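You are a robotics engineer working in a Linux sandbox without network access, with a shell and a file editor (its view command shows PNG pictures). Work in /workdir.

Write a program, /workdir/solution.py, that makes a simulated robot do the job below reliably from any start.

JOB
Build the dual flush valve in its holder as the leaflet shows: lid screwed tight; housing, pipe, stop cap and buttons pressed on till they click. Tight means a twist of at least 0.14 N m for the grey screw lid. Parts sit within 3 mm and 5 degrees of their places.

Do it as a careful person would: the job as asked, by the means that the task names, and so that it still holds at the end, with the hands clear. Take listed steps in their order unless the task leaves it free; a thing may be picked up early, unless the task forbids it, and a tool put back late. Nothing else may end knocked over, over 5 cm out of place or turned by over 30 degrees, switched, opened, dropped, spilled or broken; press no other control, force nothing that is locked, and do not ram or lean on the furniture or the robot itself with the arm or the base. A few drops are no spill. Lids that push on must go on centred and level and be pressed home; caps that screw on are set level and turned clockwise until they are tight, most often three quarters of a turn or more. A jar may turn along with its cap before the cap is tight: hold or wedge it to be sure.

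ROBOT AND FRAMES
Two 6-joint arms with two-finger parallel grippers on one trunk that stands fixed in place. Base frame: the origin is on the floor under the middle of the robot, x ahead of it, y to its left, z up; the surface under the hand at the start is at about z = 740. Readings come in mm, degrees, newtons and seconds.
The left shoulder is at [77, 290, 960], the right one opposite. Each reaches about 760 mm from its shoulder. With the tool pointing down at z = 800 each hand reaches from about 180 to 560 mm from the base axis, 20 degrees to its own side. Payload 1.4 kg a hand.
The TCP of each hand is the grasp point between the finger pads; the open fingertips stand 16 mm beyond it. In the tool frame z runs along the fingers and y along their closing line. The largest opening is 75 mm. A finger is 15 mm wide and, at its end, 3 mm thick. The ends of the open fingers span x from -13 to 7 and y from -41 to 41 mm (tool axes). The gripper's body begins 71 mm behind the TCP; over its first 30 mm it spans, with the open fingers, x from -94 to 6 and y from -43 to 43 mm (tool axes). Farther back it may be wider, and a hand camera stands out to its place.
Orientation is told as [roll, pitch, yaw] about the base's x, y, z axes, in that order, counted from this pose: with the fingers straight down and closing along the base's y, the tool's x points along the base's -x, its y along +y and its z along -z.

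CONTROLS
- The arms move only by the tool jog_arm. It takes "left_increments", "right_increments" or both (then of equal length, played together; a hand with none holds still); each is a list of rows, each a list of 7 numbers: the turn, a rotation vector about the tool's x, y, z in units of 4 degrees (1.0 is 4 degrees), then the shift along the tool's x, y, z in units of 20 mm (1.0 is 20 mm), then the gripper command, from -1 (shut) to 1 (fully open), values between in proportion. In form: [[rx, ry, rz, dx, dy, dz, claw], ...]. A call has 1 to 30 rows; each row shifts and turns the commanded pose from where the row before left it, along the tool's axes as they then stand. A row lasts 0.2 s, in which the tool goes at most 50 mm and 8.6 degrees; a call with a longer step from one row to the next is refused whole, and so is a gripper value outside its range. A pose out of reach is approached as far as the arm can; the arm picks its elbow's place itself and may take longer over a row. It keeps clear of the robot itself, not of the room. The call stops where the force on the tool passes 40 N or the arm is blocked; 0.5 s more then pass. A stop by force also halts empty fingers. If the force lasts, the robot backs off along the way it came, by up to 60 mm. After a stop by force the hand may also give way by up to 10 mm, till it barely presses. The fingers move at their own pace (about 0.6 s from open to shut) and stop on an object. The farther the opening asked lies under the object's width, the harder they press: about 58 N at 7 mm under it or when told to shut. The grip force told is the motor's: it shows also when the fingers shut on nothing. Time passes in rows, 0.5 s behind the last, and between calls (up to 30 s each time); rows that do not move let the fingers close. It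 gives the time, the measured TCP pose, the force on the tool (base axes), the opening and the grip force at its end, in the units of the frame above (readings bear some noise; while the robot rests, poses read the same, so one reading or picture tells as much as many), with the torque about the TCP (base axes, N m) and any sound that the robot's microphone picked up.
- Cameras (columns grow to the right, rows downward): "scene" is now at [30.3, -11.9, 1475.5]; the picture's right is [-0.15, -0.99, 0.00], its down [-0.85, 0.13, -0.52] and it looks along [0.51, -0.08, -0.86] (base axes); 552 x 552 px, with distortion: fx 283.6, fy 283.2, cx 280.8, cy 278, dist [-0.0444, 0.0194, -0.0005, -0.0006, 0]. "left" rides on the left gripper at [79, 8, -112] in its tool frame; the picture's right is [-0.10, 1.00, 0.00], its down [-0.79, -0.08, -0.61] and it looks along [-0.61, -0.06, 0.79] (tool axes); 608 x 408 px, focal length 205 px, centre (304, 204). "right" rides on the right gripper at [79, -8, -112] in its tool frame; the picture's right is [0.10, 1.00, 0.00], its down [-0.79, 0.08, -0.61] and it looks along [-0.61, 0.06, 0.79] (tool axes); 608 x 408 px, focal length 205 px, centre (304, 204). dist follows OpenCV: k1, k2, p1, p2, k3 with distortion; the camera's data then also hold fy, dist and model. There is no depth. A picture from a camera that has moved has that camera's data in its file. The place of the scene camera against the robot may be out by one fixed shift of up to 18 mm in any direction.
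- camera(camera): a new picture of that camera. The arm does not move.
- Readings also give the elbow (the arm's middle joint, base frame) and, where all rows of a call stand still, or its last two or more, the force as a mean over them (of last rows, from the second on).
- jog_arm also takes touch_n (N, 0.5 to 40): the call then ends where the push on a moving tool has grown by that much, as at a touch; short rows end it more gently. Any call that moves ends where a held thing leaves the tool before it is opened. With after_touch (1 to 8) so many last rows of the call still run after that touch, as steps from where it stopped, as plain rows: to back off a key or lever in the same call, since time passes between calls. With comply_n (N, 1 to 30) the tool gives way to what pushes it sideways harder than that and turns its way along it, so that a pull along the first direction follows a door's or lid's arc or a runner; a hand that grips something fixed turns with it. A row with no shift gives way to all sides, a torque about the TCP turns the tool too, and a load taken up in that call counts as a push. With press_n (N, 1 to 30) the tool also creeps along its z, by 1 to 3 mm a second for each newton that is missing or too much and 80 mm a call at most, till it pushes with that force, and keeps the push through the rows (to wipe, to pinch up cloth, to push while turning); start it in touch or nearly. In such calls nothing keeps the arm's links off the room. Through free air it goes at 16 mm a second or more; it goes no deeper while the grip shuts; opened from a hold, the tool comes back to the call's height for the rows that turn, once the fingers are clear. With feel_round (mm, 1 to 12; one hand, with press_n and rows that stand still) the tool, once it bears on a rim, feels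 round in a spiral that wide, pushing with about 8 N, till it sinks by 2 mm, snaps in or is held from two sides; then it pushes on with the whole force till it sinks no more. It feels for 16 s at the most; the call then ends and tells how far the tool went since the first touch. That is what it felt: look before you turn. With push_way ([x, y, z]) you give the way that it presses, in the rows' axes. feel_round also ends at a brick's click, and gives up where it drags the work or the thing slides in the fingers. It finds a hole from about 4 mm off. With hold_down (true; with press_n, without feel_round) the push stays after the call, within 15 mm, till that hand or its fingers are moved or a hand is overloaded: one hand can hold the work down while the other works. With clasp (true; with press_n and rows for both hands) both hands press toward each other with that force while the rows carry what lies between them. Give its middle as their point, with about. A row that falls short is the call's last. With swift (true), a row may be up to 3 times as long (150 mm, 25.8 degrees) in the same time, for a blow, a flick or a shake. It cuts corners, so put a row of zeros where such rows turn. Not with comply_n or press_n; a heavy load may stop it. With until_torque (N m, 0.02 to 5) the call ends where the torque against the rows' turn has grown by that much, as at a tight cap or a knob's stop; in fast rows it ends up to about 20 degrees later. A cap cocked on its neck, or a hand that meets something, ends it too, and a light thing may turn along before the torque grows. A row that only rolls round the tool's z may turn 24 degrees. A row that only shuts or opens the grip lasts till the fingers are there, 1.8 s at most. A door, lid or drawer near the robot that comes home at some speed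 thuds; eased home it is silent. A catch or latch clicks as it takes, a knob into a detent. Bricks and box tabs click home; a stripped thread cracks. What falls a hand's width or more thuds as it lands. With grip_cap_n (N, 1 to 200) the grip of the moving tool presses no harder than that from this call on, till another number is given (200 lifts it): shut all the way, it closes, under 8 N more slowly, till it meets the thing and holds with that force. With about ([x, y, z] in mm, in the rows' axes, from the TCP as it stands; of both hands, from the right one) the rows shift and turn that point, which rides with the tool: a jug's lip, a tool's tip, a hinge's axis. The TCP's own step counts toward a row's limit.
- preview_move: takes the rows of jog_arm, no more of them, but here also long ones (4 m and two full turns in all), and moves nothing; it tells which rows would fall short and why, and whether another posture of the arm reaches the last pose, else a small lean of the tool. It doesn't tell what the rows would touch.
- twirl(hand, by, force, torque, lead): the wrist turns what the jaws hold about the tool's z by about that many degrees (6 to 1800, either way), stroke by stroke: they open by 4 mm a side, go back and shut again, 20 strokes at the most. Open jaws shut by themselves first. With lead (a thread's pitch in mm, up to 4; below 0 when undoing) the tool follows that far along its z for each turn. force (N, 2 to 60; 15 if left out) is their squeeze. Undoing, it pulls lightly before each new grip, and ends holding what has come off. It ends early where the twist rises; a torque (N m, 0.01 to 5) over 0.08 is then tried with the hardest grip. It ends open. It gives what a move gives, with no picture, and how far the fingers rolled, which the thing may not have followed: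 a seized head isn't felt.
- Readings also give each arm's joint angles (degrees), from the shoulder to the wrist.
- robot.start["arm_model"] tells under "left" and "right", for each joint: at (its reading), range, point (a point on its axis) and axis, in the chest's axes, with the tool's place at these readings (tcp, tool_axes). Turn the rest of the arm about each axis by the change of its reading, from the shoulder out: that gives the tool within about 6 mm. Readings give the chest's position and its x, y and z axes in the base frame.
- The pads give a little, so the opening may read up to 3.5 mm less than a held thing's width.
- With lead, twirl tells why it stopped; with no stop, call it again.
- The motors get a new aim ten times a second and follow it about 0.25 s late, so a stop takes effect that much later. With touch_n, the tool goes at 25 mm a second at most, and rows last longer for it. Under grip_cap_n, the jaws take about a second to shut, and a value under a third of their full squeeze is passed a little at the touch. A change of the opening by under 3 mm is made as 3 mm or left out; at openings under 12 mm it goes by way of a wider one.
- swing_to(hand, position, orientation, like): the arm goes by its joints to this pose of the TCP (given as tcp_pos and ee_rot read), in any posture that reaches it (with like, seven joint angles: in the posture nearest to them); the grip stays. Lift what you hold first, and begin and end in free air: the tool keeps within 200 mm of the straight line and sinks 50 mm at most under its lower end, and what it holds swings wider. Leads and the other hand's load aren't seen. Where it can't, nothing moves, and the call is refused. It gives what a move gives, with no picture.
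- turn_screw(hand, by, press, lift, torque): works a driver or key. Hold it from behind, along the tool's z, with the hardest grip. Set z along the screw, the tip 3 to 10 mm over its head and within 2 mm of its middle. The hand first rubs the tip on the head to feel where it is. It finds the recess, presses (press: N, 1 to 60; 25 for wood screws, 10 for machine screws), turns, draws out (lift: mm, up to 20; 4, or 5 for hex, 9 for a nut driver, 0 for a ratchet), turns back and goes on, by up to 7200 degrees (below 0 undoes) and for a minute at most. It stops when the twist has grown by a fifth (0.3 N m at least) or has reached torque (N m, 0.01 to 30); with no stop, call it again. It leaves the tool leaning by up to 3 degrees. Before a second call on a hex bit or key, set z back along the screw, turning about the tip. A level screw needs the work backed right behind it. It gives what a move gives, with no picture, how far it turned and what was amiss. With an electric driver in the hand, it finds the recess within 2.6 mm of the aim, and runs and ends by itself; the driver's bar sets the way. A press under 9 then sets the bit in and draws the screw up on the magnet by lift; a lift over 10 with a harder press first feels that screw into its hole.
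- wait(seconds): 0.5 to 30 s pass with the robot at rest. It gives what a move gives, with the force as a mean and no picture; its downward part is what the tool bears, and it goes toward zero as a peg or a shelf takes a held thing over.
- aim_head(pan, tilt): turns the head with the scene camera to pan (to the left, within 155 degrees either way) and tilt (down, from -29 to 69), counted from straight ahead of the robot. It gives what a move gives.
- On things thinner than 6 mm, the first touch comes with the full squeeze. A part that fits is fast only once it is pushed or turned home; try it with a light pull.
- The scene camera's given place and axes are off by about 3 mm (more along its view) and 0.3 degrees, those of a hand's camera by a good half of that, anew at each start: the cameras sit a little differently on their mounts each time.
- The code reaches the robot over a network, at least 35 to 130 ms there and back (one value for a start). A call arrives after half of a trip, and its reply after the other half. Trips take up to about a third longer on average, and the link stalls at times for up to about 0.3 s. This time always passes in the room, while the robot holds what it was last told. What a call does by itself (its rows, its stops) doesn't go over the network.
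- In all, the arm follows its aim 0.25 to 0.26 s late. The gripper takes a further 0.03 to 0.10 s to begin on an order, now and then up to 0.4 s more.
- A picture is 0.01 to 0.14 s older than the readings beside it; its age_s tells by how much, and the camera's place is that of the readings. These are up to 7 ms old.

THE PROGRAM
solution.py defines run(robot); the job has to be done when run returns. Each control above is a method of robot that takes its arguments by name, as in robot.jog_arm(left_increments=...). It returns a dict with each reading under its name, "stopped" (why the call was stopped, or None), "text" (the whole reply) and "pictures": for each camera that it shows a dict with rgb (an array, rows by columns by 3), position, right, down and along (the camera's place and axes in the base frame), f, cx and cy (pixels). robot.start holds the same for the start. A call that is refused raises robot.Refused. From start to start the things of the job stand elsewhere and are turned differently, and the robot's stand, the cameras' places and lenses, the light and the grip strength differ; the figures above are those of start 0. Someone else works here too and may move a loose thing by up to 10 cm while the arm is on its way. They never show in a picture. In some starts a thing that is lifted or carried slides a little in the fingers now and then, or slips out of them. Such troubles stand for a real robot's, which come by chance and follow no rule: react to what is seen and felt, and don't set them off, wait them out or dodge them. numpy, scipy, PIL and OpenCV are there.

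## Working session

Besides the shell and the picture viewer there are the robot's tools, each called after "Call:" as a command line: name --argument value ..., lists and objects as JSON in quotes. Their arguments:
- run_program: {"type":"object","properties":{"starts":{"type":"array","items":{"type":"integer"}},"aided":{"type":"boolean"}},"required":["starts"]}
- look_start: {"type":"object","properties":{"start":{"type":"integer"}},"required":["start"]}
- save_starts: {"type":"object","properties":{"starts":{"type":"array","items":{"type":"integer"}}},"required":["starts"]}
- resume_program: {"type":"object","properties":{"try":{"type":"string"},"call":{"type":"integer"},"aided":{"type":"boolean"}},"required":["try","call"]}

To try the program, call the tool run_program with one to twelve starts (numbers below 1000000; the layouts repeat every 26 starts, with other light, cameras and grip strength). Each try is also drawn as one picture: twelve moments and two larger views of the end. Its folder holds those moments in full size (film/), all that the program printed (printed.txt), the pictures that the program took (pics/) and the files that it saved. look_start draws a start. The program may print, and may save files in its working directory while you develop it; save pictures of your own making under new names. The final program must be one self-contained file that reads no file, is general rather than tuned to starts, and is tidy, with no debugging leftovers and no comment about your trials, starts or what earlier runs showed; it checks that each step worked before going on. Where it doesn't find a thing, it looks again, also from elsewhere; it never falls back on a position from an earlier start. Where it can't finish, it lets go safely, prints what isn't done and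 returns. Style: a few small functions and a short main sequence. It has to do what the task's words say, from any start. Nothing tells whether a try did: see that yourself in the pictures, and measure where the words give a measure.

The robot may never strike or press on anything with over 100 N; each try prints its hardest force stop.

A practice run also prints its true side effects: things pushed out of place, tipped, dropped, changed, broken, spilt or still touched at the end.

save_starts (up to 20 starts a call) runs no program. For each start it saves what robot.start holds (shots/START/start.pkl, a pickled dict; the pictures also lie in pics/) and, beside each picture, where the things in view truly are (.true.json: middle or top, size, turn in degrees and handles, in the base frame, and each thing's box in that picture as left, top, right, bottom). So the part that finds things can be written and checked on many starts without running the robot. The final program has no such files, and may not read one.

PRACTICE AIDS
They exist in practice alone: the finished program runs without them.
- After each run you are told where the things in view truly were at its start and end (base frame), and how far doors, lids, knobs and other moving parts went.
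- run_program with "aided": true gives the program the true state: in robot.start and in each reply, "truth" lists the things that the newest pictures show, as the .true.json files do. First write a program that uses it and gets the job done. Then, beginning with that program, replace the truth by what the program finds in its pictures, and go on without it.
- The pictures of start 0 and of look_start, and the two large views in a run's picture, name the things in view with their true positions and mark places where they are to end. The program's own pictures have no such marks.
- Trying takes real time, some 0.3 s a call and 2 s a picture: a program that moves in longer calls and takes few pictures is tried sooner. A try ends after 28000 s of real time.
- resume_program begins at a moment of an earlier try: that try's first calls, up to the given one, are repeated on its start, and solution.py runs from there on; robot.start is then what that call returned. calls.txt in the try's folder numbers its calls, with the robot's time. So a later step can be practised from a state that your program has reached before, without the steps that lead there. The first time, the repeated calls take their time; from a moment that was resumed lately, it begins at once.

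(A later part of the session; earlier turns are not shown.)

```bash
cd /workdir && cat src/f_vision.py src/g_world.py
```

```text
# ---------------------------------------------------------------- pictures

# Colours as log(red / green), log(green / blue) and a small share of the log brightness against the table's.
COLOURS = {'wood': (0.21, 0.39, -0.02), 'black': (0.06, 0.04, -0.17), 'grey': (0.02, 0.02, -0.07),
           'white': (0.01, 0.03, 0.02), 'red': (0.85, 0.12, 0), 'blue': (-0.32, -0.34, -0.04),
           'green': (-0.35, 0.45, -0.04), 'yellow': (0.13, 0.82, 0.02)}
SHADES = {'black': {'grey': 0.7}, 'grey': {'white': 0.7, 'black': 0.7}, 'white': {'grey': 0.7},
          'chrome': {'white': 1, 'grey': 1, 'black': 0.9}}
NORMAL_SAMPLES = np.random.default_rng(1).normal(size=(1500, 6)) * np.linspace(0, 1.5, 1500)[:, None] ** 0.5


def sample(image, uv):
    """Values of the image at pixel positions; zero outside it."""
    flat = uv.reshape(-1, 2).astype(np.float32)
    padded = np.resize(flat, (len(flat) // 256 + 1, 256, 2))
    values = cv2.remap(image, padded, None, cv2.INTER_LINEAR).reshape(-1, *image.shape[2:])
    return values[:len(flat)].reshape(uv.shape[:-1] + image.shape[2:])


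def thinned(items, count):
    return items[::len(items) // count + 1]


@lru_cache(maxsize=None)
def gripper_depth(arm, gap, focal, width, height):
    """For each pixel of a hand camera, how far it sees before it meets its own gripper."""
    u, v = np.meshgrid(np.arange(1, width, 2) - width / 2, np.arange(1, height, 2) - height / 2)
    rays, depth = stack(u / focal, v / focal, 1), np.full(u.shape, 1e4, np.float32)
    near = (np.abs(rays[..., 0]) < 1) & (rays[..., 1] > -0.3)
    steps = np.arange(60.0, 160, 2)
    inside = gripper_distance(apply(arm.mount.local, rays[near][:, None] * steps[:, None]), gap) < 1.5
    depth[near] = np.where(inside.any(1), steps[inside.argmax(1)], 1e4)
    return cv2.resize(depth, (width, height), interpolation=cv2.INTER_NEAREST)


@dataclass
class Edges:
    """Edge points of a model as a camera should see them."""
    points: np.ndarray   # in the part's frame
    pixels: np.ndarray
    normals: np.ndarray  # in the picture
    outer: np.ndarray    # which lie on the silhouette
    J: np.ndarray        # pixels along the normal for a twist of the part
    share: float         # how much of the silhouette is in view


@dataclass
class Fit:
    T: np.ndarray        # the part's pose in the camera's frame
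    info: np.ndarray
    pull: np.ndarray
    score: float         # how well the edges agree
    proof: float         # the same, cut for a part that is largely hidden or off its colour


class Picture:
    """A hand camera's picture, to which models are fitted. Poses are in the camera's frame."""

    def __init__(self, shot, arm):
        self.focal, self.centre = shot['f'], np.array([shot['cx'], shot['cy']]) - 0.5
        self.rgb = cv2.GaussianBlur(shot['rgb'].astype(np.float32), (0, 0), 0.6)
        self.depth = gripper_depth(arm, round(arm.gap), self.focal, *self.rgb.shape[1::-1]).copy()
        self.depth[:3] = self.depth[-3:] = self.depth[:, :3] = self.depth[:, -3:] = 0
        self.faint = (3 + 0.05 * self.rgb.mean(2, keepdims=True))
        self.dx, self.dy = (cv2.Scharr(self.rgb, -1, *order) / 32 / self.faint for order in ((1, 0), (0, 1)))
        self.classes, self.maps = self.classify(), {}

    def classify(self):
        """Each pixel's chance of being of each colour. The grey gripper serves as the white reference."""
        logs = np.log(self.rgb + 4)
        hue = -np.diff(logs, axis=2)
        hue -= np.median(hue[-78:-8, 250:360], axis=(0, 1))
        wood = length(hue - COLOURS['wood'][:2]) < 0.12
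        light = np.median(logs[wood, 0]) if wood.sum() > 500 else np.log(170)
        values = np.dstack([hue, 0.15 * (logs.max(2) - light)])
        chances = {name: np.exp(-length(values - np.float32(c)) / 0.035) + 1e-30 for name, c in COLOURS.items()}
        total = sum(chances.values())
        return {name: (chance / total).astype(np.float32) for name, chance in chances.items()}

    def tint(self, colour, blur=0.7):
        if (colour, blur) not in self.maps:
            shades = {**SHADES.get(colour, {}), colour: 1}
            chance = sum(share * self.classes[name] for name, share in shades.items() if name in self.classes)
            self.maps[colour, blur] = cv2.GaussianBlur(chance, (0, 0), blur)
        return self.maps[colour, blur]

    def directions(self, blur):
        """The edges' directions, as doubled angles so that dark-light and light-dark agree."""
        if blur not in self.maps:
            xx, yy, xy = (self.dx ** 2).sum(2), (self.dy ** 2).sum(2), (self.dx * self.dy).sum(2)
            field = np.dstack([xx - yy, 2 * xy]) / (xx + yy + 1.5)[..., None]
            self.maps[blur] = cv2.GaussianBlur(field, (0, 0), blur)
        return self.maps[blur]

    def project(self, points):
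        return points[..., :2] / np.maximum(points[..., 2:], 1) * self.focal + self.centre

    def in_view(self, points, others=()):
        seen = (points[..., 2] > 30) & (points[..., 2] < sample(self.depth, self.project(points).round()))
        for shape, T in others:
            if seen.any() and length(np.cross(unit(points[seen]), apply(T, shape.middle))).min() < shape.reach:
                seen[seen] = ~shape.hides(apply(inv(T), points[seen]), inv(T)[:3, 3], -0.5)
        return seen

    def edges(self, shape, T, others):
        p, normal, outer = shape.outline(inv(T)[:3, 3])
        points, N = apply(T, p), normal @ T[:3, :3].T
        pixels, seen = self.project(points), self.in_view(points, others)
        share = seen[outer].mean() if outer.any() else 0.0
        inner, rim = np.flatnonzero(seen & ~outer), np.flatnonzero(seen & outer)
        if len(inner) and len(rim):
            apart, nearest = cKDTree(pixels[rim]).query(pixels[inner])
            seen[inner[(apart < 3) & (np.abs((N[rim[nearest]] * N[inner]).sum(1)) > 0.7)]] = False
        p, N, normal = p[seen], N[seen], normal[seen]
        rate = normal * self.focal / (points[seen, 2] * length(N[:, :2]))[:, None]
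        return Edges(p, pixels[seen], unit(N[:, :2]), outer[seen], np.c_[RAD * np.cross(p, rate), rate], share)

    def peaks(self, edges, span):
        """Offsets along each normal at which the picture has an edge, and how clear each is."""
        offsets = np.arange(-span, span + 0.1, 0.5)
        uv = edges.pixels[:, None] + offsets[:, None] * edges.normals[:, None]
        dx, dy, nx, ny = sample(self.dx, uv), sample(self.dy, uv), *edges.normals.T[..., None, None]
        across, along = cv2.GaussianBlur(length(dx * nx + dy * ny), (3, 1), 0), length(dx * ny - dy * nx)
        left, middle, right = across[:, :-2], across[:, 1:-1], across[:, 2:]
        peak = (middle > left) & (middle >= right) & (middle > 2 * along[:, 1:-1])
        offsets = offsets[1:-1] + peak * 0.25 * (left - right) / np.minimum(left + right - 2 * middle, -1e-6)
        return offsets, peak * middle ** 2 / (middle ** 2 + 1)

    def coloured(self, part, T):
        """Points of the part that should show its colour. Chrome mirrors the table except on top."""
        cloud = part.shape.cloud
        if part.colour == 'chrome':
            cloud = cloud[cloud[:, 2] > cloud[:, 2].max() - 1.5]
        return cloud[:120]

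    def search(self, part, T, cov, edges, others):
        """The best of many poses drawn about T, in ever closer rounds."""
        keep = thinned(np.flatnonzero(edges.outer), 110), thinned(np.flatnonzero(~edges.outer), 50)
        keep = np.concatenate(keep)
        points, normals = edges.points[keep], edges.normals[keep]
        doubled = np.c_[normals[:, 0] ** 2 - normals[:, 1] ** 2, 2 * normals.prod(1)] / len(keep)
        inside = self.coloured(part, T)
        inside = inside[self.in_view(apply(T, inside), others)][:40]
        draws = NORMAL_SAMPLES @ np.linalg.cholesky(cov).T * [1, 1, part.symmetry > 0, 1, 1, 1]
        spread, best, size = np.sqrt(((edges.J @ cov) * edges.J).sum(1).mean()), np.zeros(6), 1.0
        while spread * size > 1.2:
            blur = float(np.clip(np.round(spread * size / 3), 1, 6))
            steps = best + size * draws
            poses = nudged(T, steps)
            score = (sample(self.directions(blur), self.project(apply(poses, points))) * doubled).sum((1, 2))
            score *= 1 + 0.5 * blur
            if len(inside):
                score += sample(self.tint(part.colour, blur), self.project(apply(poses, inside))).mean(1)
            best = steps[np.argmax(score - 0.004 * ((steps @ inv(cov)) * steps).sum(1))]
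            size /= 2.5
        return best

    def fit(self, part, guess, cov, others):
        """Fits the model to the picture's edges, from a guess with this covariance. None if too little shows."""
        cov = cov + np.diag([0, 0, 400 * (part.symmetry == 0), 0, 0, 0])
        T, prior = guess, inv(cov)
        for span, sigma in ((0, 0), (4, 1.6), (3, 0.9), (2.5, 0.6)):
            edges = self.edges(part.shape, T, others)
            if edges.share < 0.2 or edges.outer.sum() < 6:
                return None
            if not span:
                T = nudged(T, self.search(part, T, cov, edges, others))
                continue
            offsets, clear = self.peaks(edges, span)
            J, step = np.c_[edges.J, edges.outer], np.zeros(7)
            trust = np.where(edges.outer, 1, 0.5) * min(0.3, 50 / len(J)) / sigma ** 2
            off = np.r_[twist(inv(guess) @ T), 0]
            stiff = block_diag(prior, 1 / 0.2 ** 2)
            for _ in range(5):
                near = clear * np.exp(-0.5 * ((offsets - (J @ step)[:, None]) / sigma) ** 2)
                found = near.sum(1) / (near.sum(1) + 0.25)
                miss = (near * offsets).sum(1) / (near.sum(1) + 1e-9)
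                info, pull = (J.T * found * trust) @ J, J.T @ (found * trust * miss)
                step = np.linalg.solve(info + stiff, pull - stiff @ off)
            T = nudged(T, step[:6])
        spill = info[:6, 6] / (info[6, 6] + stiff[6, 6])
        info, pull = info[:6, :6] - np.outer(spill, info[6, :6]), pull[:6] - spill * pull[6]
        inside = apply(T, self.coloured(part, T))
        inside = inside[self.in_view(inside, others)]
        colour = sample(self.tint(part.colour), self.project(inside)).mean() if len(inside) else 0.5
        support = np.average(found, weights=np.where(edges.outer, 1, 0.4)) / 0.75
        score = support * min(1, 0.55 + 0.65 * colour)
        return Fit(T, info, pull + info @ off[:6], score, score * min(1, 0.3 + edges.share) * min(1, 0.3 + colour))
# ---------------------------------------------------------------- finding and following the parts

SEEN, FOUND = 0.45, 0.65  # least scores of a fit that confirms a part's pose, and of one that finds it anew
GRID = stack(*np.meshgrid(np.arange(100.0, 900, 5), np.arange(-750.0, 750, 5), indexing='ij'), TABLE)

# How far a part may have moved unseen: degrees about x, y, z, then mm along them.
PUSHED = [0.1, 0.1, 8, 7, 7, 0.1]  # on the table
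TIPPED = [10, 10, 8, 4, 4, 4]      # as it fell
SLID = [1, 8, 1, 3, 0.2, 5]        # in the fingers
STUCK = [3, 3, 2, 1, 1, 14]        # on its way home
SCREWED = [1, 1, 60, 1, 1, 4]      # on its thread


def resting(part, tilt, roll=0.0, height=0.0):
    """The part's pose on the table at this tilt, with its middle over the origin."""
    T = pitched(tilt) @ at(yaw=roll)
    middle = apply(T, part.shape.middle) if tilt % 180 else np.zeros(3)
    lowest = apply(T, part.shape.rows[:, :3])[:, 2].min() - 0.4 if tilt else 0
    return at(-middle[0], -middle[1], TABLE + height - lowest) @ T


def likely_poses(part, dropped):
    """The ways in which the part may stand or lie: as it is laid out, and also as it may fall."""
    heights = {{WASHER: 16, PIPE: 8}.get(part, 0)} | ({0} if dropped else set())
    standing = [resting(part, 0, yaw, z) for yaw in range(0, max(part.symmetry, 1), 15) for z in heights]
    lying = {HOUSING: [(90, 0), (90, 30), (90, 60)], TUBE: [(97, 0)]}.get(part, [])
    if dropped and part in (BLUE, GREEN, CAP, PIPE):
        lying = [(90, 0)]
    return standing + [at(yaw=yaw) @ resting(part, *way) for way in lying for yaw in range(0, 360, 15)]


def lookalikes(body):
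    """Other poses in which a resting part may look much the same: turned about its axis or end for end."""
    ends = [body.T, turned(body.T, 180, body.centre)] if body.part.symmetry else []
    rolls = {HOUSING: np.arange(0, 90, 22.5), LID: range(0, 180, 30)}.get(body.part, (0,))
    return [T @ at(yaw=roll) for T in ends for roll in rolls][1:]


def swung(body):
    """Poses of a held part that has swung far round between the pads."""
    pads = body.arm.pads
    return pads @ pitched(np.r_[-60:0:15, 15:61:15]) @ inv(pads) @ body.T


class World:
    """The two arms and all that is believed about the things on the table."""

    def __init__(self, robot):
        self.robot, self.kalman = robot, Filter()
        self.arms = [Arm(robot, self.kalman, name) for name in ('left', 'right')]
        self.bodies = {part: Body(self.kalman, part) for part in [HOLDER] + STEPS}
        self.bare = np.zeros(GRID.shape[:2], np.float32)
        self.peg_board = np.zeros((0, 3))
        self.holder_way = np.zeros(3)
        for arm in self.arms:
            self.align_camera(arm, Picture(robot.start['pictures'][arm.name], arm))
        gripper_depth.cache_clear()

    def align_camera(self, arm, picture):
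        """Finds from the fingers' outline how the camera sits on its mount."""
        picture.depth[:], frame = 1e4, arm.mount.own().inverse()
        fit = picture.fit(Part('fingers', 'black', FingerOutline(arm.gap), 360), frame.T, self.kalman.spread(frame), ())
        if fit and fit.score > SEEN:
            self.kalman.update(frame, fit.info, fit.pull)

    def known(self):
        return sorted((body for body in self.bodies.values() if body.known), key=lambda body: -body.shape.reach)

    def others(self, but, camera):
        """What may hide something from the camera, with its pose in the camera's frame."""
        shapes = [(other.shape, other.T) for other in self.known() if other not in but] + [(TRUNK, np.eye(4))]
        return [(shape, inv(camera) @ T) for shape, T in shapes]

    def shoot(self, arm):
        arm.refresh()
        return Picture(self.robot.camera(camera=arm.name)['pictures'][arm.name], arm)

    def fit(self, arm, picture, body, T, doubt=(0,) * 6):
        """Fits a known body from the guess T, with this doubt on top of the filter's own."""
        camera = arm.camera()
        cov = self.kalman.spread(camera.inverse() @ body.frame()) + body.roughness + body.noise(T, doubt)
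        return picture.fit(body.part, inv(camera.T) @ T, cov, self.others([body], camera.T))

    def reconsider(self, arm, picture, body, doubt):
        """Moves the body to another pose if the picture clearly favours that."""
        def score_after(score, guesses, doubt, gain):
            fits = [self.fit(arm, picture, body, T, doubt) for T in guesses if score + gain < 1]
            best = max(filter(None, fits), key=lambda fit: fit.score, default=None)
            if not best or best.score < max(FOUND - 0.1, score + gain):
                return score
            body.move(arm.camera().T @ best.T, doubt)
            return best.score

        fit = self.fit(arm, picture, body, body.T)
        score = fit.score if fit else 0
        if doubt is not SLID or fit and score < FOUND:
            score = score_after(score, [body.T], doubt, 0.15)
        edge_on = angle_between(arm.camera().T[:3, 3] - body.centre, UP) > 68 and body.shape.high[2] < 30
        if doubt is PUSHED and not edge_on:
            score_after(score, lookalikes(body), doubt, 0.06)
        if doubt is SLID and fit and score < SEEN:
            score_after(score, swung(body), doubt, 0.2)

    def track(self, arm, picture, body, doubt):
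        """Follows a known body. Returns its score, or None if it is out of view or, like the held washer, deformed."""
        if length(body.centre - arm.camera().T[:3, 3]) > 300 + 8 * body.shape.reach or body.arm and body.part is WASHER:
            return None
        if doubt:
            self.reconsider(arm, picture, body, doubt)
        fit = self.fit(arm, picture, body, body.T)
        if fit and fit.score > SEEN:
            frame = arm.camera().inverse() @ body.frame()
            sight = apply(frame.T, body.shape.middle)
            blur = (1.2 if body.arm or body.part.colour == 'chrome' else 0.3) / picture.focal / body.shape.size
            depth = np.r_[0, 0, 0, sight @ frame.T[:3, :3]] * length(sight) * blur
            self.kalman.update(frame, fit.info, fit.pull, body.roughness + np.outer(depth, depth))
        return fit and fit.score

    def candidates(self, picture, camera, body, poses):
        """The few poses on the table that best suit the colours: the part's own inside, the table's all round."""
        part, found, view = body.part, [], inv(camera)
        where = GRID[length(GRID - camera[:3, 3]) < 380 + 6 * body.shape.reach]
        tint = picture.tint(part.colour) * (picture.depth > 1e3)
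        wood = np.maximum(picture.tint('wood'), 0.5 * (picture.depth < 1e3)).astype(np.float32)
        for T in poses:
            inside = apply(T, picture.coloured(part, T)[:48])
            spots = where - [0, 0, TABLE]
            for count in (3, 10):
                chance = sample(tint, picture.project(apply(view, spots[:, None] + inside[:count]))).mean(1)
                spots = spots[chance > 0.45]
            if not len(spots):
                continue
            ways = at(yaw=np.arange(0, 360, 22.5))[:, :3, 0]
            around = inside[(inside @ ways.T).argmax(0)] + 9 * ways
            score = (sample(tint, picture.project(apply(view, spots[:, None] + inside))).mean(1)
                     + 0.7 * sample(wood, picture.project(apply(view, spots[:, None] + around))).mean(1))
            found += [(score[i], at(*spots[i]) @ T) for i in np.argsort(-score)[:12]]
        best = []
        for score, T in sorted(found, key=lambda item: -item[0]):
            marks = apply(T, part.shape.cloud[:12])
            if score > 0.9 and all(length(marks - other).mean() > 4 + 0.15 * part.shape.reach for other, _ in best):
                best.append((marks, T))
            if len(best) == 6:
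                break
        return [T for _, T in best]

    def rivals(self, body, T):
        """The bodies that this one would overlap at T."""
        cloud = apply(T, body.shape.cloud[:150])
        return [other for other in self.known() if other is not body
                and length(other.centre - cloud.mean(0)) < other.shape.reach + body.shape.reach
                and (other.shape.distance(apply(inv(other.T), cloud)) < 1).mean() > 0.1]

    def find(self, arm, picture, body, guesses, least, slack=(0,) * 6):
        """Fits the part from each guess, and takes the best fit if it proves more than `least`."""
        camera = arm.camera()
        doubt = np.sqrt(np.diag(self.kalman.spread(camera)))
        best = (least, None, None)
        for T in guesses:
            rivals = [] if self.is_over_home(body, T) else self.rivals(body, T)
            sight = apply(T, body.shape.middle) - camera.T[:3, 3]
            ray = np.r_[0, 0, 0, sight @ T[:3, :3] / sight[2] * min(doubt[3:].max(), 3 + 5 * doubt[:3].max())]
            cov = body.noise(T, np.hypot(slack, [0.7 * doubt[:3].max()] * 2 + [7, 4, 4, 1])) + np.outer(ray, ray)
            cov[2, 2] += 100 * (body.part is HOUSING)
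            fit = picture.fit(body.part, inv(camera.T) @ T, cov, self.others([body] + rivals, camera.T))
            if fit and fit.proof > max([best[0]] + [other.score + 0.05 + other.mounted for other in rivals]):
                best = (fit.proof, fit, T, rivals)
        if best[1] is None:
            return False
        body.score, fit, T, rivals = best
        for other in rivals:
            other.forget()
        body.put(T, np.hypot(slack, [0.3, 0.3, 10, 50, 50, 0.4]))
        self.kalman.cov[body.slots, body.slots][2, 2] += 200 * (body.part is HOUSING)
        self.kalman.update(camera.inverse() @ body.frame(), fit.info, fit.pull, 0.05 * np.eye(6))
        return True

    def home(self, part):
        return self.bodies[part.base].T @ part.place

    def is_over_home(self, body, T, within=12):
        ready = body.part.base and self.bodies[body.part.base].mounted
        return ready and length((T - self.home(body.part))[:2, 3]) < within

    def search(self, arm, picture, body):
        """Searches the picture for a part. One that was lost may also lie askew, or hang on its way home.

        Buttons are not sought on the lid, whose own rim looks too much like one."""
        part, lost, least = body.part, body.lost_at is not None, max(FOUND, body.score + 0.03)
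        guesses = self.candidates(picture, arm.camera().T, body, likely_poses(part, lost))
        if self.find(arm, picture, body, guesses, least):
            self.find(arm, picture, body, lookalikes(body), body.score)
        elif lost and not body.known:
            if self.is_over_home(body, body.lost_at, 60) and part.base is not LID:
                guesses += list(at(z=np.arange(0, part.entry + 6, 8)) @ self.home(part))
            self.find(arm, picture, body, guesses, least, TIPPED)

    def orient_holder(self, arm, picture, holder):
        """The holder looks much the same end for end, so the evidence of all pictures is summed."""
        fits = [self.fit(arm, picture, holder, holder.T @ at(yaw=yaw)) for yaw in (0, 180)]
        if all(fits):
            self.holder_way += (fits[0].score - fits[1].score) * holder.T[:3, 0]
        if self.holder_way @ holder.T[:3, 0] < 0:
            holder.move(holder.T @ at(yaw=180), np.zeros(6))

    def map_table(self, arm, picture):
        points = apply(inv(arm.camera().T), GRID)
        near = picture.in_view(points) & (length(points) < 550)
        self.bare = np.maximum(self.bare, near * sample(picture.tint('wood', 2), picture.project(points)))

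    def look(self, arm, seek=(), doubts=None):
        """Takes a picture, follows what is known and searches for the bodies in `seek`. Returns the scores."""
        picture = self.shoot(arm)
        scores = {body: self.track(arm, picture, body, (doubts or {}).get(body)) for body in self.known()}
        for body in seek:
            self.search(arm, picture, body)
        if self.bodies[HOLDER].known and not self.bodies[HOLDER].mounted:
            self.orient_holder(arm, picture, self.bodies[HOLDER])
        self.map_table(arm, picture)
        return scores
```

```bash
cd /workdir && cat src/h_paths.py src/i_plans.py
```

```text
# ---------------------------------------------------------------- room to move

def bench(world):
    """The holder's pose, turned so that its y points away from the robot."""
    T = world.bodies[HOLDER].T
    return T @ at(yaw=180 * (T[0, 1] < 0))


def leaflet_cloud(world):
    """A slope behind the holder that covers the leaning leaflet, except where the table is seen to be bare."""
    x, z = np.meshgrid(np.arange(-290.0, 320, 12), np.arange(0.0, 280, 12))
    cloud = apply(bench(world), stack(x, 175 + 0.55 * z, z).reshape(-1, 3))
    unknown = np.all([world.bare < 0.5] + [length(GRID - body.centre) > body.shape.reach + 25
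                                           for body in world.known()], axis=0)
    covered = cv2.dilate(cv2.erode(np.float32(unknown), np.ones((13, 13))), np.ones((17, 17)))
    return cloud[sample(1 - covered, (cloud - GRID[0, 0])[:, 1::-1] / 5) < 0.5]


class Room:
    """Everything that a moving arm has to keep clear of."""

    def __init__(self, world, *but):
        clouds = [apply(body.T, body.shape.cloud) for body in world.known() if body not in but and not body.arm]
        clouds += [apply(body.lost_at, body.shape.cloud) for body in world.bodies.values()
                   if not body.known and body.lost_at is not None]
        if world.bodies[HOLDER].known:
            clouds.append(leaflet_cloud(world))
        self.points = np.vstack(clouds + [world.peg_board, np.zeros((1, 3))])
        self.tree = cKDTree(self.points)

    def nearest(self, points):
        return self.tree.query(points, distance_upper_bound=100)[0].clip(0, 100)

    def for_hand(self, arm, tools, gap):
        """How far the hand is from the nearest thing on the table, for each pose."""
        corners = apply(tools, hand_corners(gap))
        low, high = corners.min(1) - 25, corners.max(1) + 25
        points = self.points[((self.points > low.min(0)) & (self.points < high.max(0))).all(1)]
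        which, point = np.nonzero(((points > low[:, None]) & (points < high[:, None])).all(2))
        local = np.einsum('ni,nij->nj', points[point] - tools[which, :3, 3], tools[which, :3, :3])
        clear = np.full(len(tools), 25.0)
        np.minimum.at(clear, which, hand_distance(local, gap, arm.side))
        return clear

    def for_arm(self, arm, q):
        """The same for the forearm and the wrist, and between the hand and the robot's trunk."""
        _, _, elbow, wrist, knuckle, _, tool = joint_frames(q)
        line = np.linspace(elbow[:, :3, 3], wrist[:, :3, 3], 5, axis=1)
        spots = apply(arm.foot.local, np.concatenate([line, apply(knuckle, np.array([(0.0, 0, 0), (65, 0, 0)]))], 1))
        trunk = TRUNK.distance(apply(arm.nominal @ tool, hand_corners(WIDEST)))
        return np.minimum(self.nearest(spots).min(1) - 45, trunk.min(1))

    def clearance(self, arm, q):
        """Least room about the arm and its load, for each set of joint angles."""
        tools, gap = arm.tool_at(q), max(arm.gap, arm.opening)
        clear = [self.for_hand(arm, tools, gap), self.for_arm(arm, q), hand_height(tools, gap)]
        if arm.load:
            points = apply(tools @ arm.load.local, arm.load.shape.cloud[:100])
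            clear += [self.nearest(points).min(1) - 3, points[..., 2].min(1) - TABLE]
        return np.min(clear, axis=0)


def hand_height(tools, gap):
    return apply(tools, hand_corners(gap))[..., 2].min(-1) - TABLE


def raised(q):
    """The same posture lifted by ever more, from the shoulder alone or drawn in as well."""
    lifts = [(0, 0), (7, 0), (15, 0), (25, 0), (38, 0), (14, 9), (29, 18), (48, 30), (15, 16), (30, 30)]
    return [(q + [0, -shoulder, elbow, 0, 0, 0]).clip(LOWEST, HIGHEST) for shoulder, elbow in lifts]


def route(world, arm, goal):
    """Joint angles on a way to the goal that keeps clear of everything, lifting no more than is needed."""
    room, start = Room(world), arm.q
    ends = arm.tool_at(np.array([start, goal]))[:, :3, 3]
    allowed = room.clearance(arm, np.array([start, goal])) - 2

    def shortfall(a, b):
        q = joint_line(a, b, 20)
        away = length(arm.tool_at(q)[:, None, :3, 3] - ends)
        return max(0, (np.minimum(24, (allowed + 0.25 * away).min(1)) - room.clearance(arm, q)).max())

    ups = [(shortfall(start, q), i, q) for i, q in enumerate(raised(start))]
    downs = [(shortfall(goal, q), i, q) for i, q in enumerate(raised(goal))]
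    best = (np.inf, None)
    for up, down in sorted(((u, d) for u in ups for d in downs),
                           key=lambda ud: abs(ud[0][2] - start).sum() + abs(ud[1][2] - goal).sum()):
        if max(up[0], down[0]) < best[0]:
            best = min(best, (max(up[0], down[0], shortfall(up[2], down[2])), [start, up[2], down[2], goal]),
                       key=lambda item: item[0])
    if best[0] > 17:
        raise Trouble('there is no clear way for the arm')
    legs = [joint_line(a, b, 32) for a, b in zip(best[1], best[1][1:]) if np.any(a != b)]
    return np.vstack([np.vstack([leg, leg[-1]]) for leg in legs] or [goal])


def park(world, arm):
    """Folds the arm away to its own side."""
    folded = np.array([50 * arm.side, -5, 98, 72, 0, 0])
    if np.abs(arm.q - folded).max() > 6:
        arm.follow(route(world, arm, folded), rest=0)


def travel(world, arm, q):
    for other in world.arms:
        if other is not arm:
            park(world, other)
    arm.follow(route(world, arm, q), rest=2)


def view(world, target, distance, turn):
    """Brings a hand camera to where it sees the target, as steeply as may be. Returns that arm, or None."""
    grids = np.meshgrid(np.arange(-90, 91, 15), np.arange(-10, 51, 5), (1, 1.2, 1.4), (-0.25, 0.05))
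    offset, tilt, far, aside = (grid.ravel() for grid in grids)
    cost = np.abs(tilt + 8) + 70 * far + 0.3 * np.abs(offset - turn) + 50 * aside
    back = distance * far[:, None] * unit(stack(aside, 0, 1))
    room, choices = Room(world), []
    for arm in world.arms:
        tools = at(*target, TABLE, heading(target - arm.foot.local[:2, 3]) + offset) @ pitched(180 - tilt)
        q = arm.joints_for(tools @ pose(shift=-arm.mount.local[:3, 3] - back))
        choices += [(cost[i] + 0.1 * abs(q[i, 0]), arm, q[i]) for i in np.flatnonzero(leeway(q) > 4)]
    for _, arm, q in sorted(choices, key=lambda choice: choice[0]):
        if room.clearance(arm, q[None])[0] > 24:
            with suppress(Trouble):
                travel(world, arm, q)
                return arm
            break
    return None


def look_at(world, target, turn=0):
    """Searches about a spot on the table for all parts that are not yet surely found."""
    arm = view(world, target, 285, turn)
    if arm:
        world.look(arm, [body for body in world.bodies.values() if body.score < 0.9 and not body.mounted])


def find_holder(world):
    holder = world.bodies[HOLDER]
    for arm in world.arms:
        world.look(arm, [holder])
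    for turn in (0, 50, -50):
        for y in (0, -200, 200, -100, 100, -300, 300):
            arm = holder.score < (FOUND if turn else 0.8) and view(world, np.array([440.0, y]), 300, turn)
            if arm:
                world.look(arm, [holder])
    if not holder.known:
        raise Trouble('the holder was not found')


def bench_spots(world, across):
    return apply(bench(world), np.array([(x, y, 0.0) for x in across for y in (-130, 70)]))[:, :2]


def locate(world, *bodies):
    """Looks for parts until all are known: where they were lost, then all over the table from other sides."""
    views = [(body.lost_at[:2, 3], turn) for body in bodies if body.lost_at is not None for turn in (0, 60, -60)]
    views += [(spot, turn) for turn in (45, -45) for spot in bench_spots(world, (0, 200, 400, -200, -400))]
    for spot, turn in views:
        if not all(body.known for body in bodies):
            look_at(world, spot, turn)
    return all(body.known for body in bodies)


def survey(world):
    """Finds the holder, the parts and the peg board that two of them lie on."""
    find_holder(world)
    for spot in bench_spots(world, (290, 100, -100, -290)):
        look_at(world, spot)
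    locate(world, *world.bodies.values())
    world.bodies[HOLDER].mounted = True
    washer, pipe = world.bodies[WASHER], world.bodies[PIPE]
    if washer.known and pipe.known:
        world.peg_board = apply(at(*washer.centre[:2], TABLE, heading(pipe.centre - washer.centre)), PEG_BOARD.cloud)
# ---------------------------------------------------------------- choosing grasps

YAWS = np.arange(0, 360, 15)
DETOUR = 6.0  # the cost of setting a part down to take it anew


@dataclass
class Grasp:
    arm: Arm
    T: np.ndarray  # the tool's pose in the part's frame
    width: float
    rise: float    # how far over it the fingers clear the part


def crowding(clearance):
    return np.where(clearance > -1.5, 16 * np.exp(-clearance.clip(-2) / 2.2), np.inf)


def slant(tools):
    """How far the fingers are from pointing straight down."""
    return 180 - tilt_of(tools)


@lru_cache(maxsize=None)
def grasps(part, lying=False):
    """For each grip, its tool poses in the part's frame by yaw and tilt, and what each costs.

    From along its axis a camera can't tell how a round part leans, nor from the side where a chrome one is."""
    tilts = np.arange(-142.5, 143, 7.5) if lying else np.r_[-45:40:7.5, 42:61:3]
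    lean = pitched(180 - tilts) @ pose(shift=-PAD)
    lean = at(z=(-apply(lean, FINGERTIP)[..., 2].min(1)).clip(6, 9)) @ lean
    poses = np.array([at(grip.x, 0, grip.z, YAWS)[:, None] @ lean for grip in part.grips])
    costs = np.array([np.where(np.isin(YAWS, grip.yaws or YAWS), grip.cost, np.inf) for grip in part.grips])
    off_axis = angle_between(apply(poses, CAMERA_BODY) - part.shape.middle, UP)
    costs = costs[..., None] + (part.symmetry < 360) * part.shape.high[2] / 20 * np.exp(-(off_axis / 18) ** 2)
    costs += (part.colour == 'chrome') * ((off_axis - 60).clip(0) / 20) ** 2
    for grip, tools, cost in zip(part.grips, poses, costs):
        for rise in (0, 15, 30):
            points = apply(inv(at(z=rise) @ tools), part.shape.cloud[:400])
            cost += crowding(hand_distance(points, grip.width + 14, 0).min(-1)) / 3
    return poses, costs


def strain(arm, tools, gap, rise, room):
    """How awkward it is to come down by `rise` to each tool pose; infinite where it can't be done."""
    flat = tools.reshape(-1, 4, 4)
    cost = np.full(len(flat), np.inf)
    ok = np.flatnonzero((slant(flat) < 66) & (hand_height(flat, gap) > 0.5))
    ok = ok[leeway(arm.joints_for(flat[ok])) > 1.5]
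    free = np.minimum(leeway(arm.joints_for(flat[ok])), leeway(arm.joints_for(lifted(flat[ok], rise))) + 1)
    ok, free = ok[free > 1.5], free[free > 1.5]
    if len(ok):
        stages = [lifted(flat[ok], z) for z in np.linspace(0, rise, int(rise / 20) + 2)]
        clear = [room.for_hand(arm, stage, gap) for stage in stages]
        clear += [room.for_arm(arm, arm.joints_for(stage)) for stage in (stages[0], stages[-1])]
        clear += [apply(flat[ok], CAMERA_BODY)[:, 2] - TABLE - 20]
        lean = (slant(flat[ok]) / 45) ** 2 + (flat[ok, 2, 1] / 0.3) ** 2
        cost[ok] = 8 / free + lean + crowding(np.min(clear, axis=0))
    return cost.reshape(tools.shape[:-2])


def rise_over(part, T, grip):
    return max(36, apply(T, part.shape.cloud)[:, 2].max() - apply(T, np.array([grip.x, 0, grip.z]))[2] + 14)


def taking(room, arm, part, T, tools, grip):
    """The cost of taking the part at T with each of these tool poses, given in its own frame."""
    return strain(arm, T @ tools, min(grip.width + 16, WIDEST), rise_over(part, T, grip), room)


def home_yaws(part):
    return YAWS[YAWS % (part.symmetry or 15) == 0]


def blindness(world, arm, tools, target, body):
    """The cost of each tool pose from which the target is hidden, or near which there has been trouble."""
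    eyes = apply(tools, arm.mount.local[:3, 3]).reshape(-1, 3)
    hidden = [shape.hides(apply(inv(T), eyes), apply(inv(T), target)) for shape, T in world.others([body], np.eye(4))]
    tried = sum(3 * np.exp(-(length(eyes - eye) / 60) ** 2) for eye in body.bad_views)
    return (5 * np.any(hidden, axis=0) + tried).reshape(tools.shape[:-2])


def mounting(world, arm, part, tools, width):
    """The cost of mounting the part with each tool pose, and the height over its place at which to let go."""
    body, heights = world.bodies[part], np.array(part.release)
    room = Room(world, body)
    costs = np.array([strain(arm, at(z=z) @ tools, width + 8, part.entry + 22 - z, room) + z / 15 for z in heights])
    blind = blindness(world, arm, at(z=part.snug + 5) @ tools, apply(world.home(part), UP * (part.snug + 2)), body)
    return costs.min(0) + blind + (slant(tools) / (20 if part.clicks else 40)) ** 2, heights[costs.argmin(0)]


def free_rests(world, body, T):
    """The part as it rests at T, turned every way, at places on the bare table with room all round."""
    room = cv2.distanceTransform(np.uint8(world.bare > 0.5), cv2.DIST_L2, 5) * 5
    need = 45 if tilt_of(T) < 45 else 15 + body.shape.reach
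    spots = GRID[::3, ::3][room[::3, ::3] > need]
    clear = Room(world, body).nearest(spots + 15 * UP)
    spots, clear = spots[clear > need + 10], clear[clear > need + 10]
    reach = np.min([length((spots - arm.foot.local[:3, 3])[:, :2]) for arm in world.arms], axis=0)
    merit = clear.clip(0, 90) - 0.3 * np.abs(reach - 420) - 0.1 * length(spots - world.bodies[HOLDER].T[:3, 3])
    chosen = []
    for spot in spots[np.argsort(-merit)]:
        if len(chosen) < 8 and all(length(spot - other) > 80 for other in chosen):
            chosen.append(spot)
    T = at(*-apply(T, body.shape.middle)[:2]) @ T
    return np.array([at(x, y, 0, YAWS) @ T for x, y, _ in chosen]).reshape(-1, 4, 4)


def plan(world, body):
    """The grasp for the part's next move, and the pose to set it down at if it can't go home at once."""
    part, room = body.part, Room(world)
    poses, costs = grasps(part, tilt_of(body.T) > 45)

    def table(rate):
        """Costs by arm, grip, yaw and tilt."""
        return np.array([[rate(arm, tools, grip) for grip, tools in zip(part.grips, poses)]
                         for arm in world.arms]) + costs

    take = table(lambda arm, tools, grip: taking(room, arm, part, body.T, tools, grip)
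                 + blindness(world, arm, body.T @ tools, body.centre, body))
    give = table(lambda arm, tools, grip: mounting(world, arm, part, world.home(part) @ tools, grip.width)[0])
    give = np.min([np.roll(give, -yaw // 15, axis=2) for yaw in home_yaws(part)], axis=0)
    total, rest = take + give, None
    if total.min() > 2 * DETOUR:
        total, rest = by_detour(world, body, table, take, give)
    if np.isinf(total.min()):
        raise Trouble(f'no arm can bring the {part.name} to its place')
    arm, grip, yaw, tilt = np.unravel_index(total.argmin(), total.shape)
    T, grip = poses[grip, yaw, tilt], part.grips[grip]
    return Grasp(world.arms[arm], T, grip.width, rise_over(part, body.T, grip)), rest


def by_detour(world, body, table, take, give):
    """The cost of each first grasp if the part may be set down on its way, and the best first resting pose."""
    room, rests = Room(world, body), free_rests(world, body, resting(body.part, 0))

    def stop(rest):
        return table(lambda arm, tools, grip: taking(room, arm, body.part, rest, tools, grip))

    stops = [np.roll(first, -turn, axis=2) for first in map(stop, rests[::len(YAWS)]) for turn in range(len(YAWS))]
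    if tilt_of(body.T) > 45:
        lying = free_rests(world, body, body.T)[::2]
        rests, stops = np.vstack([rests, lying]), stops + [stop(rest) for rest in lying]
    if not stops:
        return take + give, None
    stops, onward = np.reshape(stops, (len(rests), -1)), give.ravel()
    for _ in range(3):
        through = stops + (stops + onward).min(1, keepdims=True) + DETOUR
        onward = np.minimum(give.ravel(), through.min(0))
    best = np.argmin(take.ravel() + onward)
    rest = None if onward[best] == give.flat[best] else rests[through[:, best].argmin()]
    return take + onward.reshape(take.shape), rest
```

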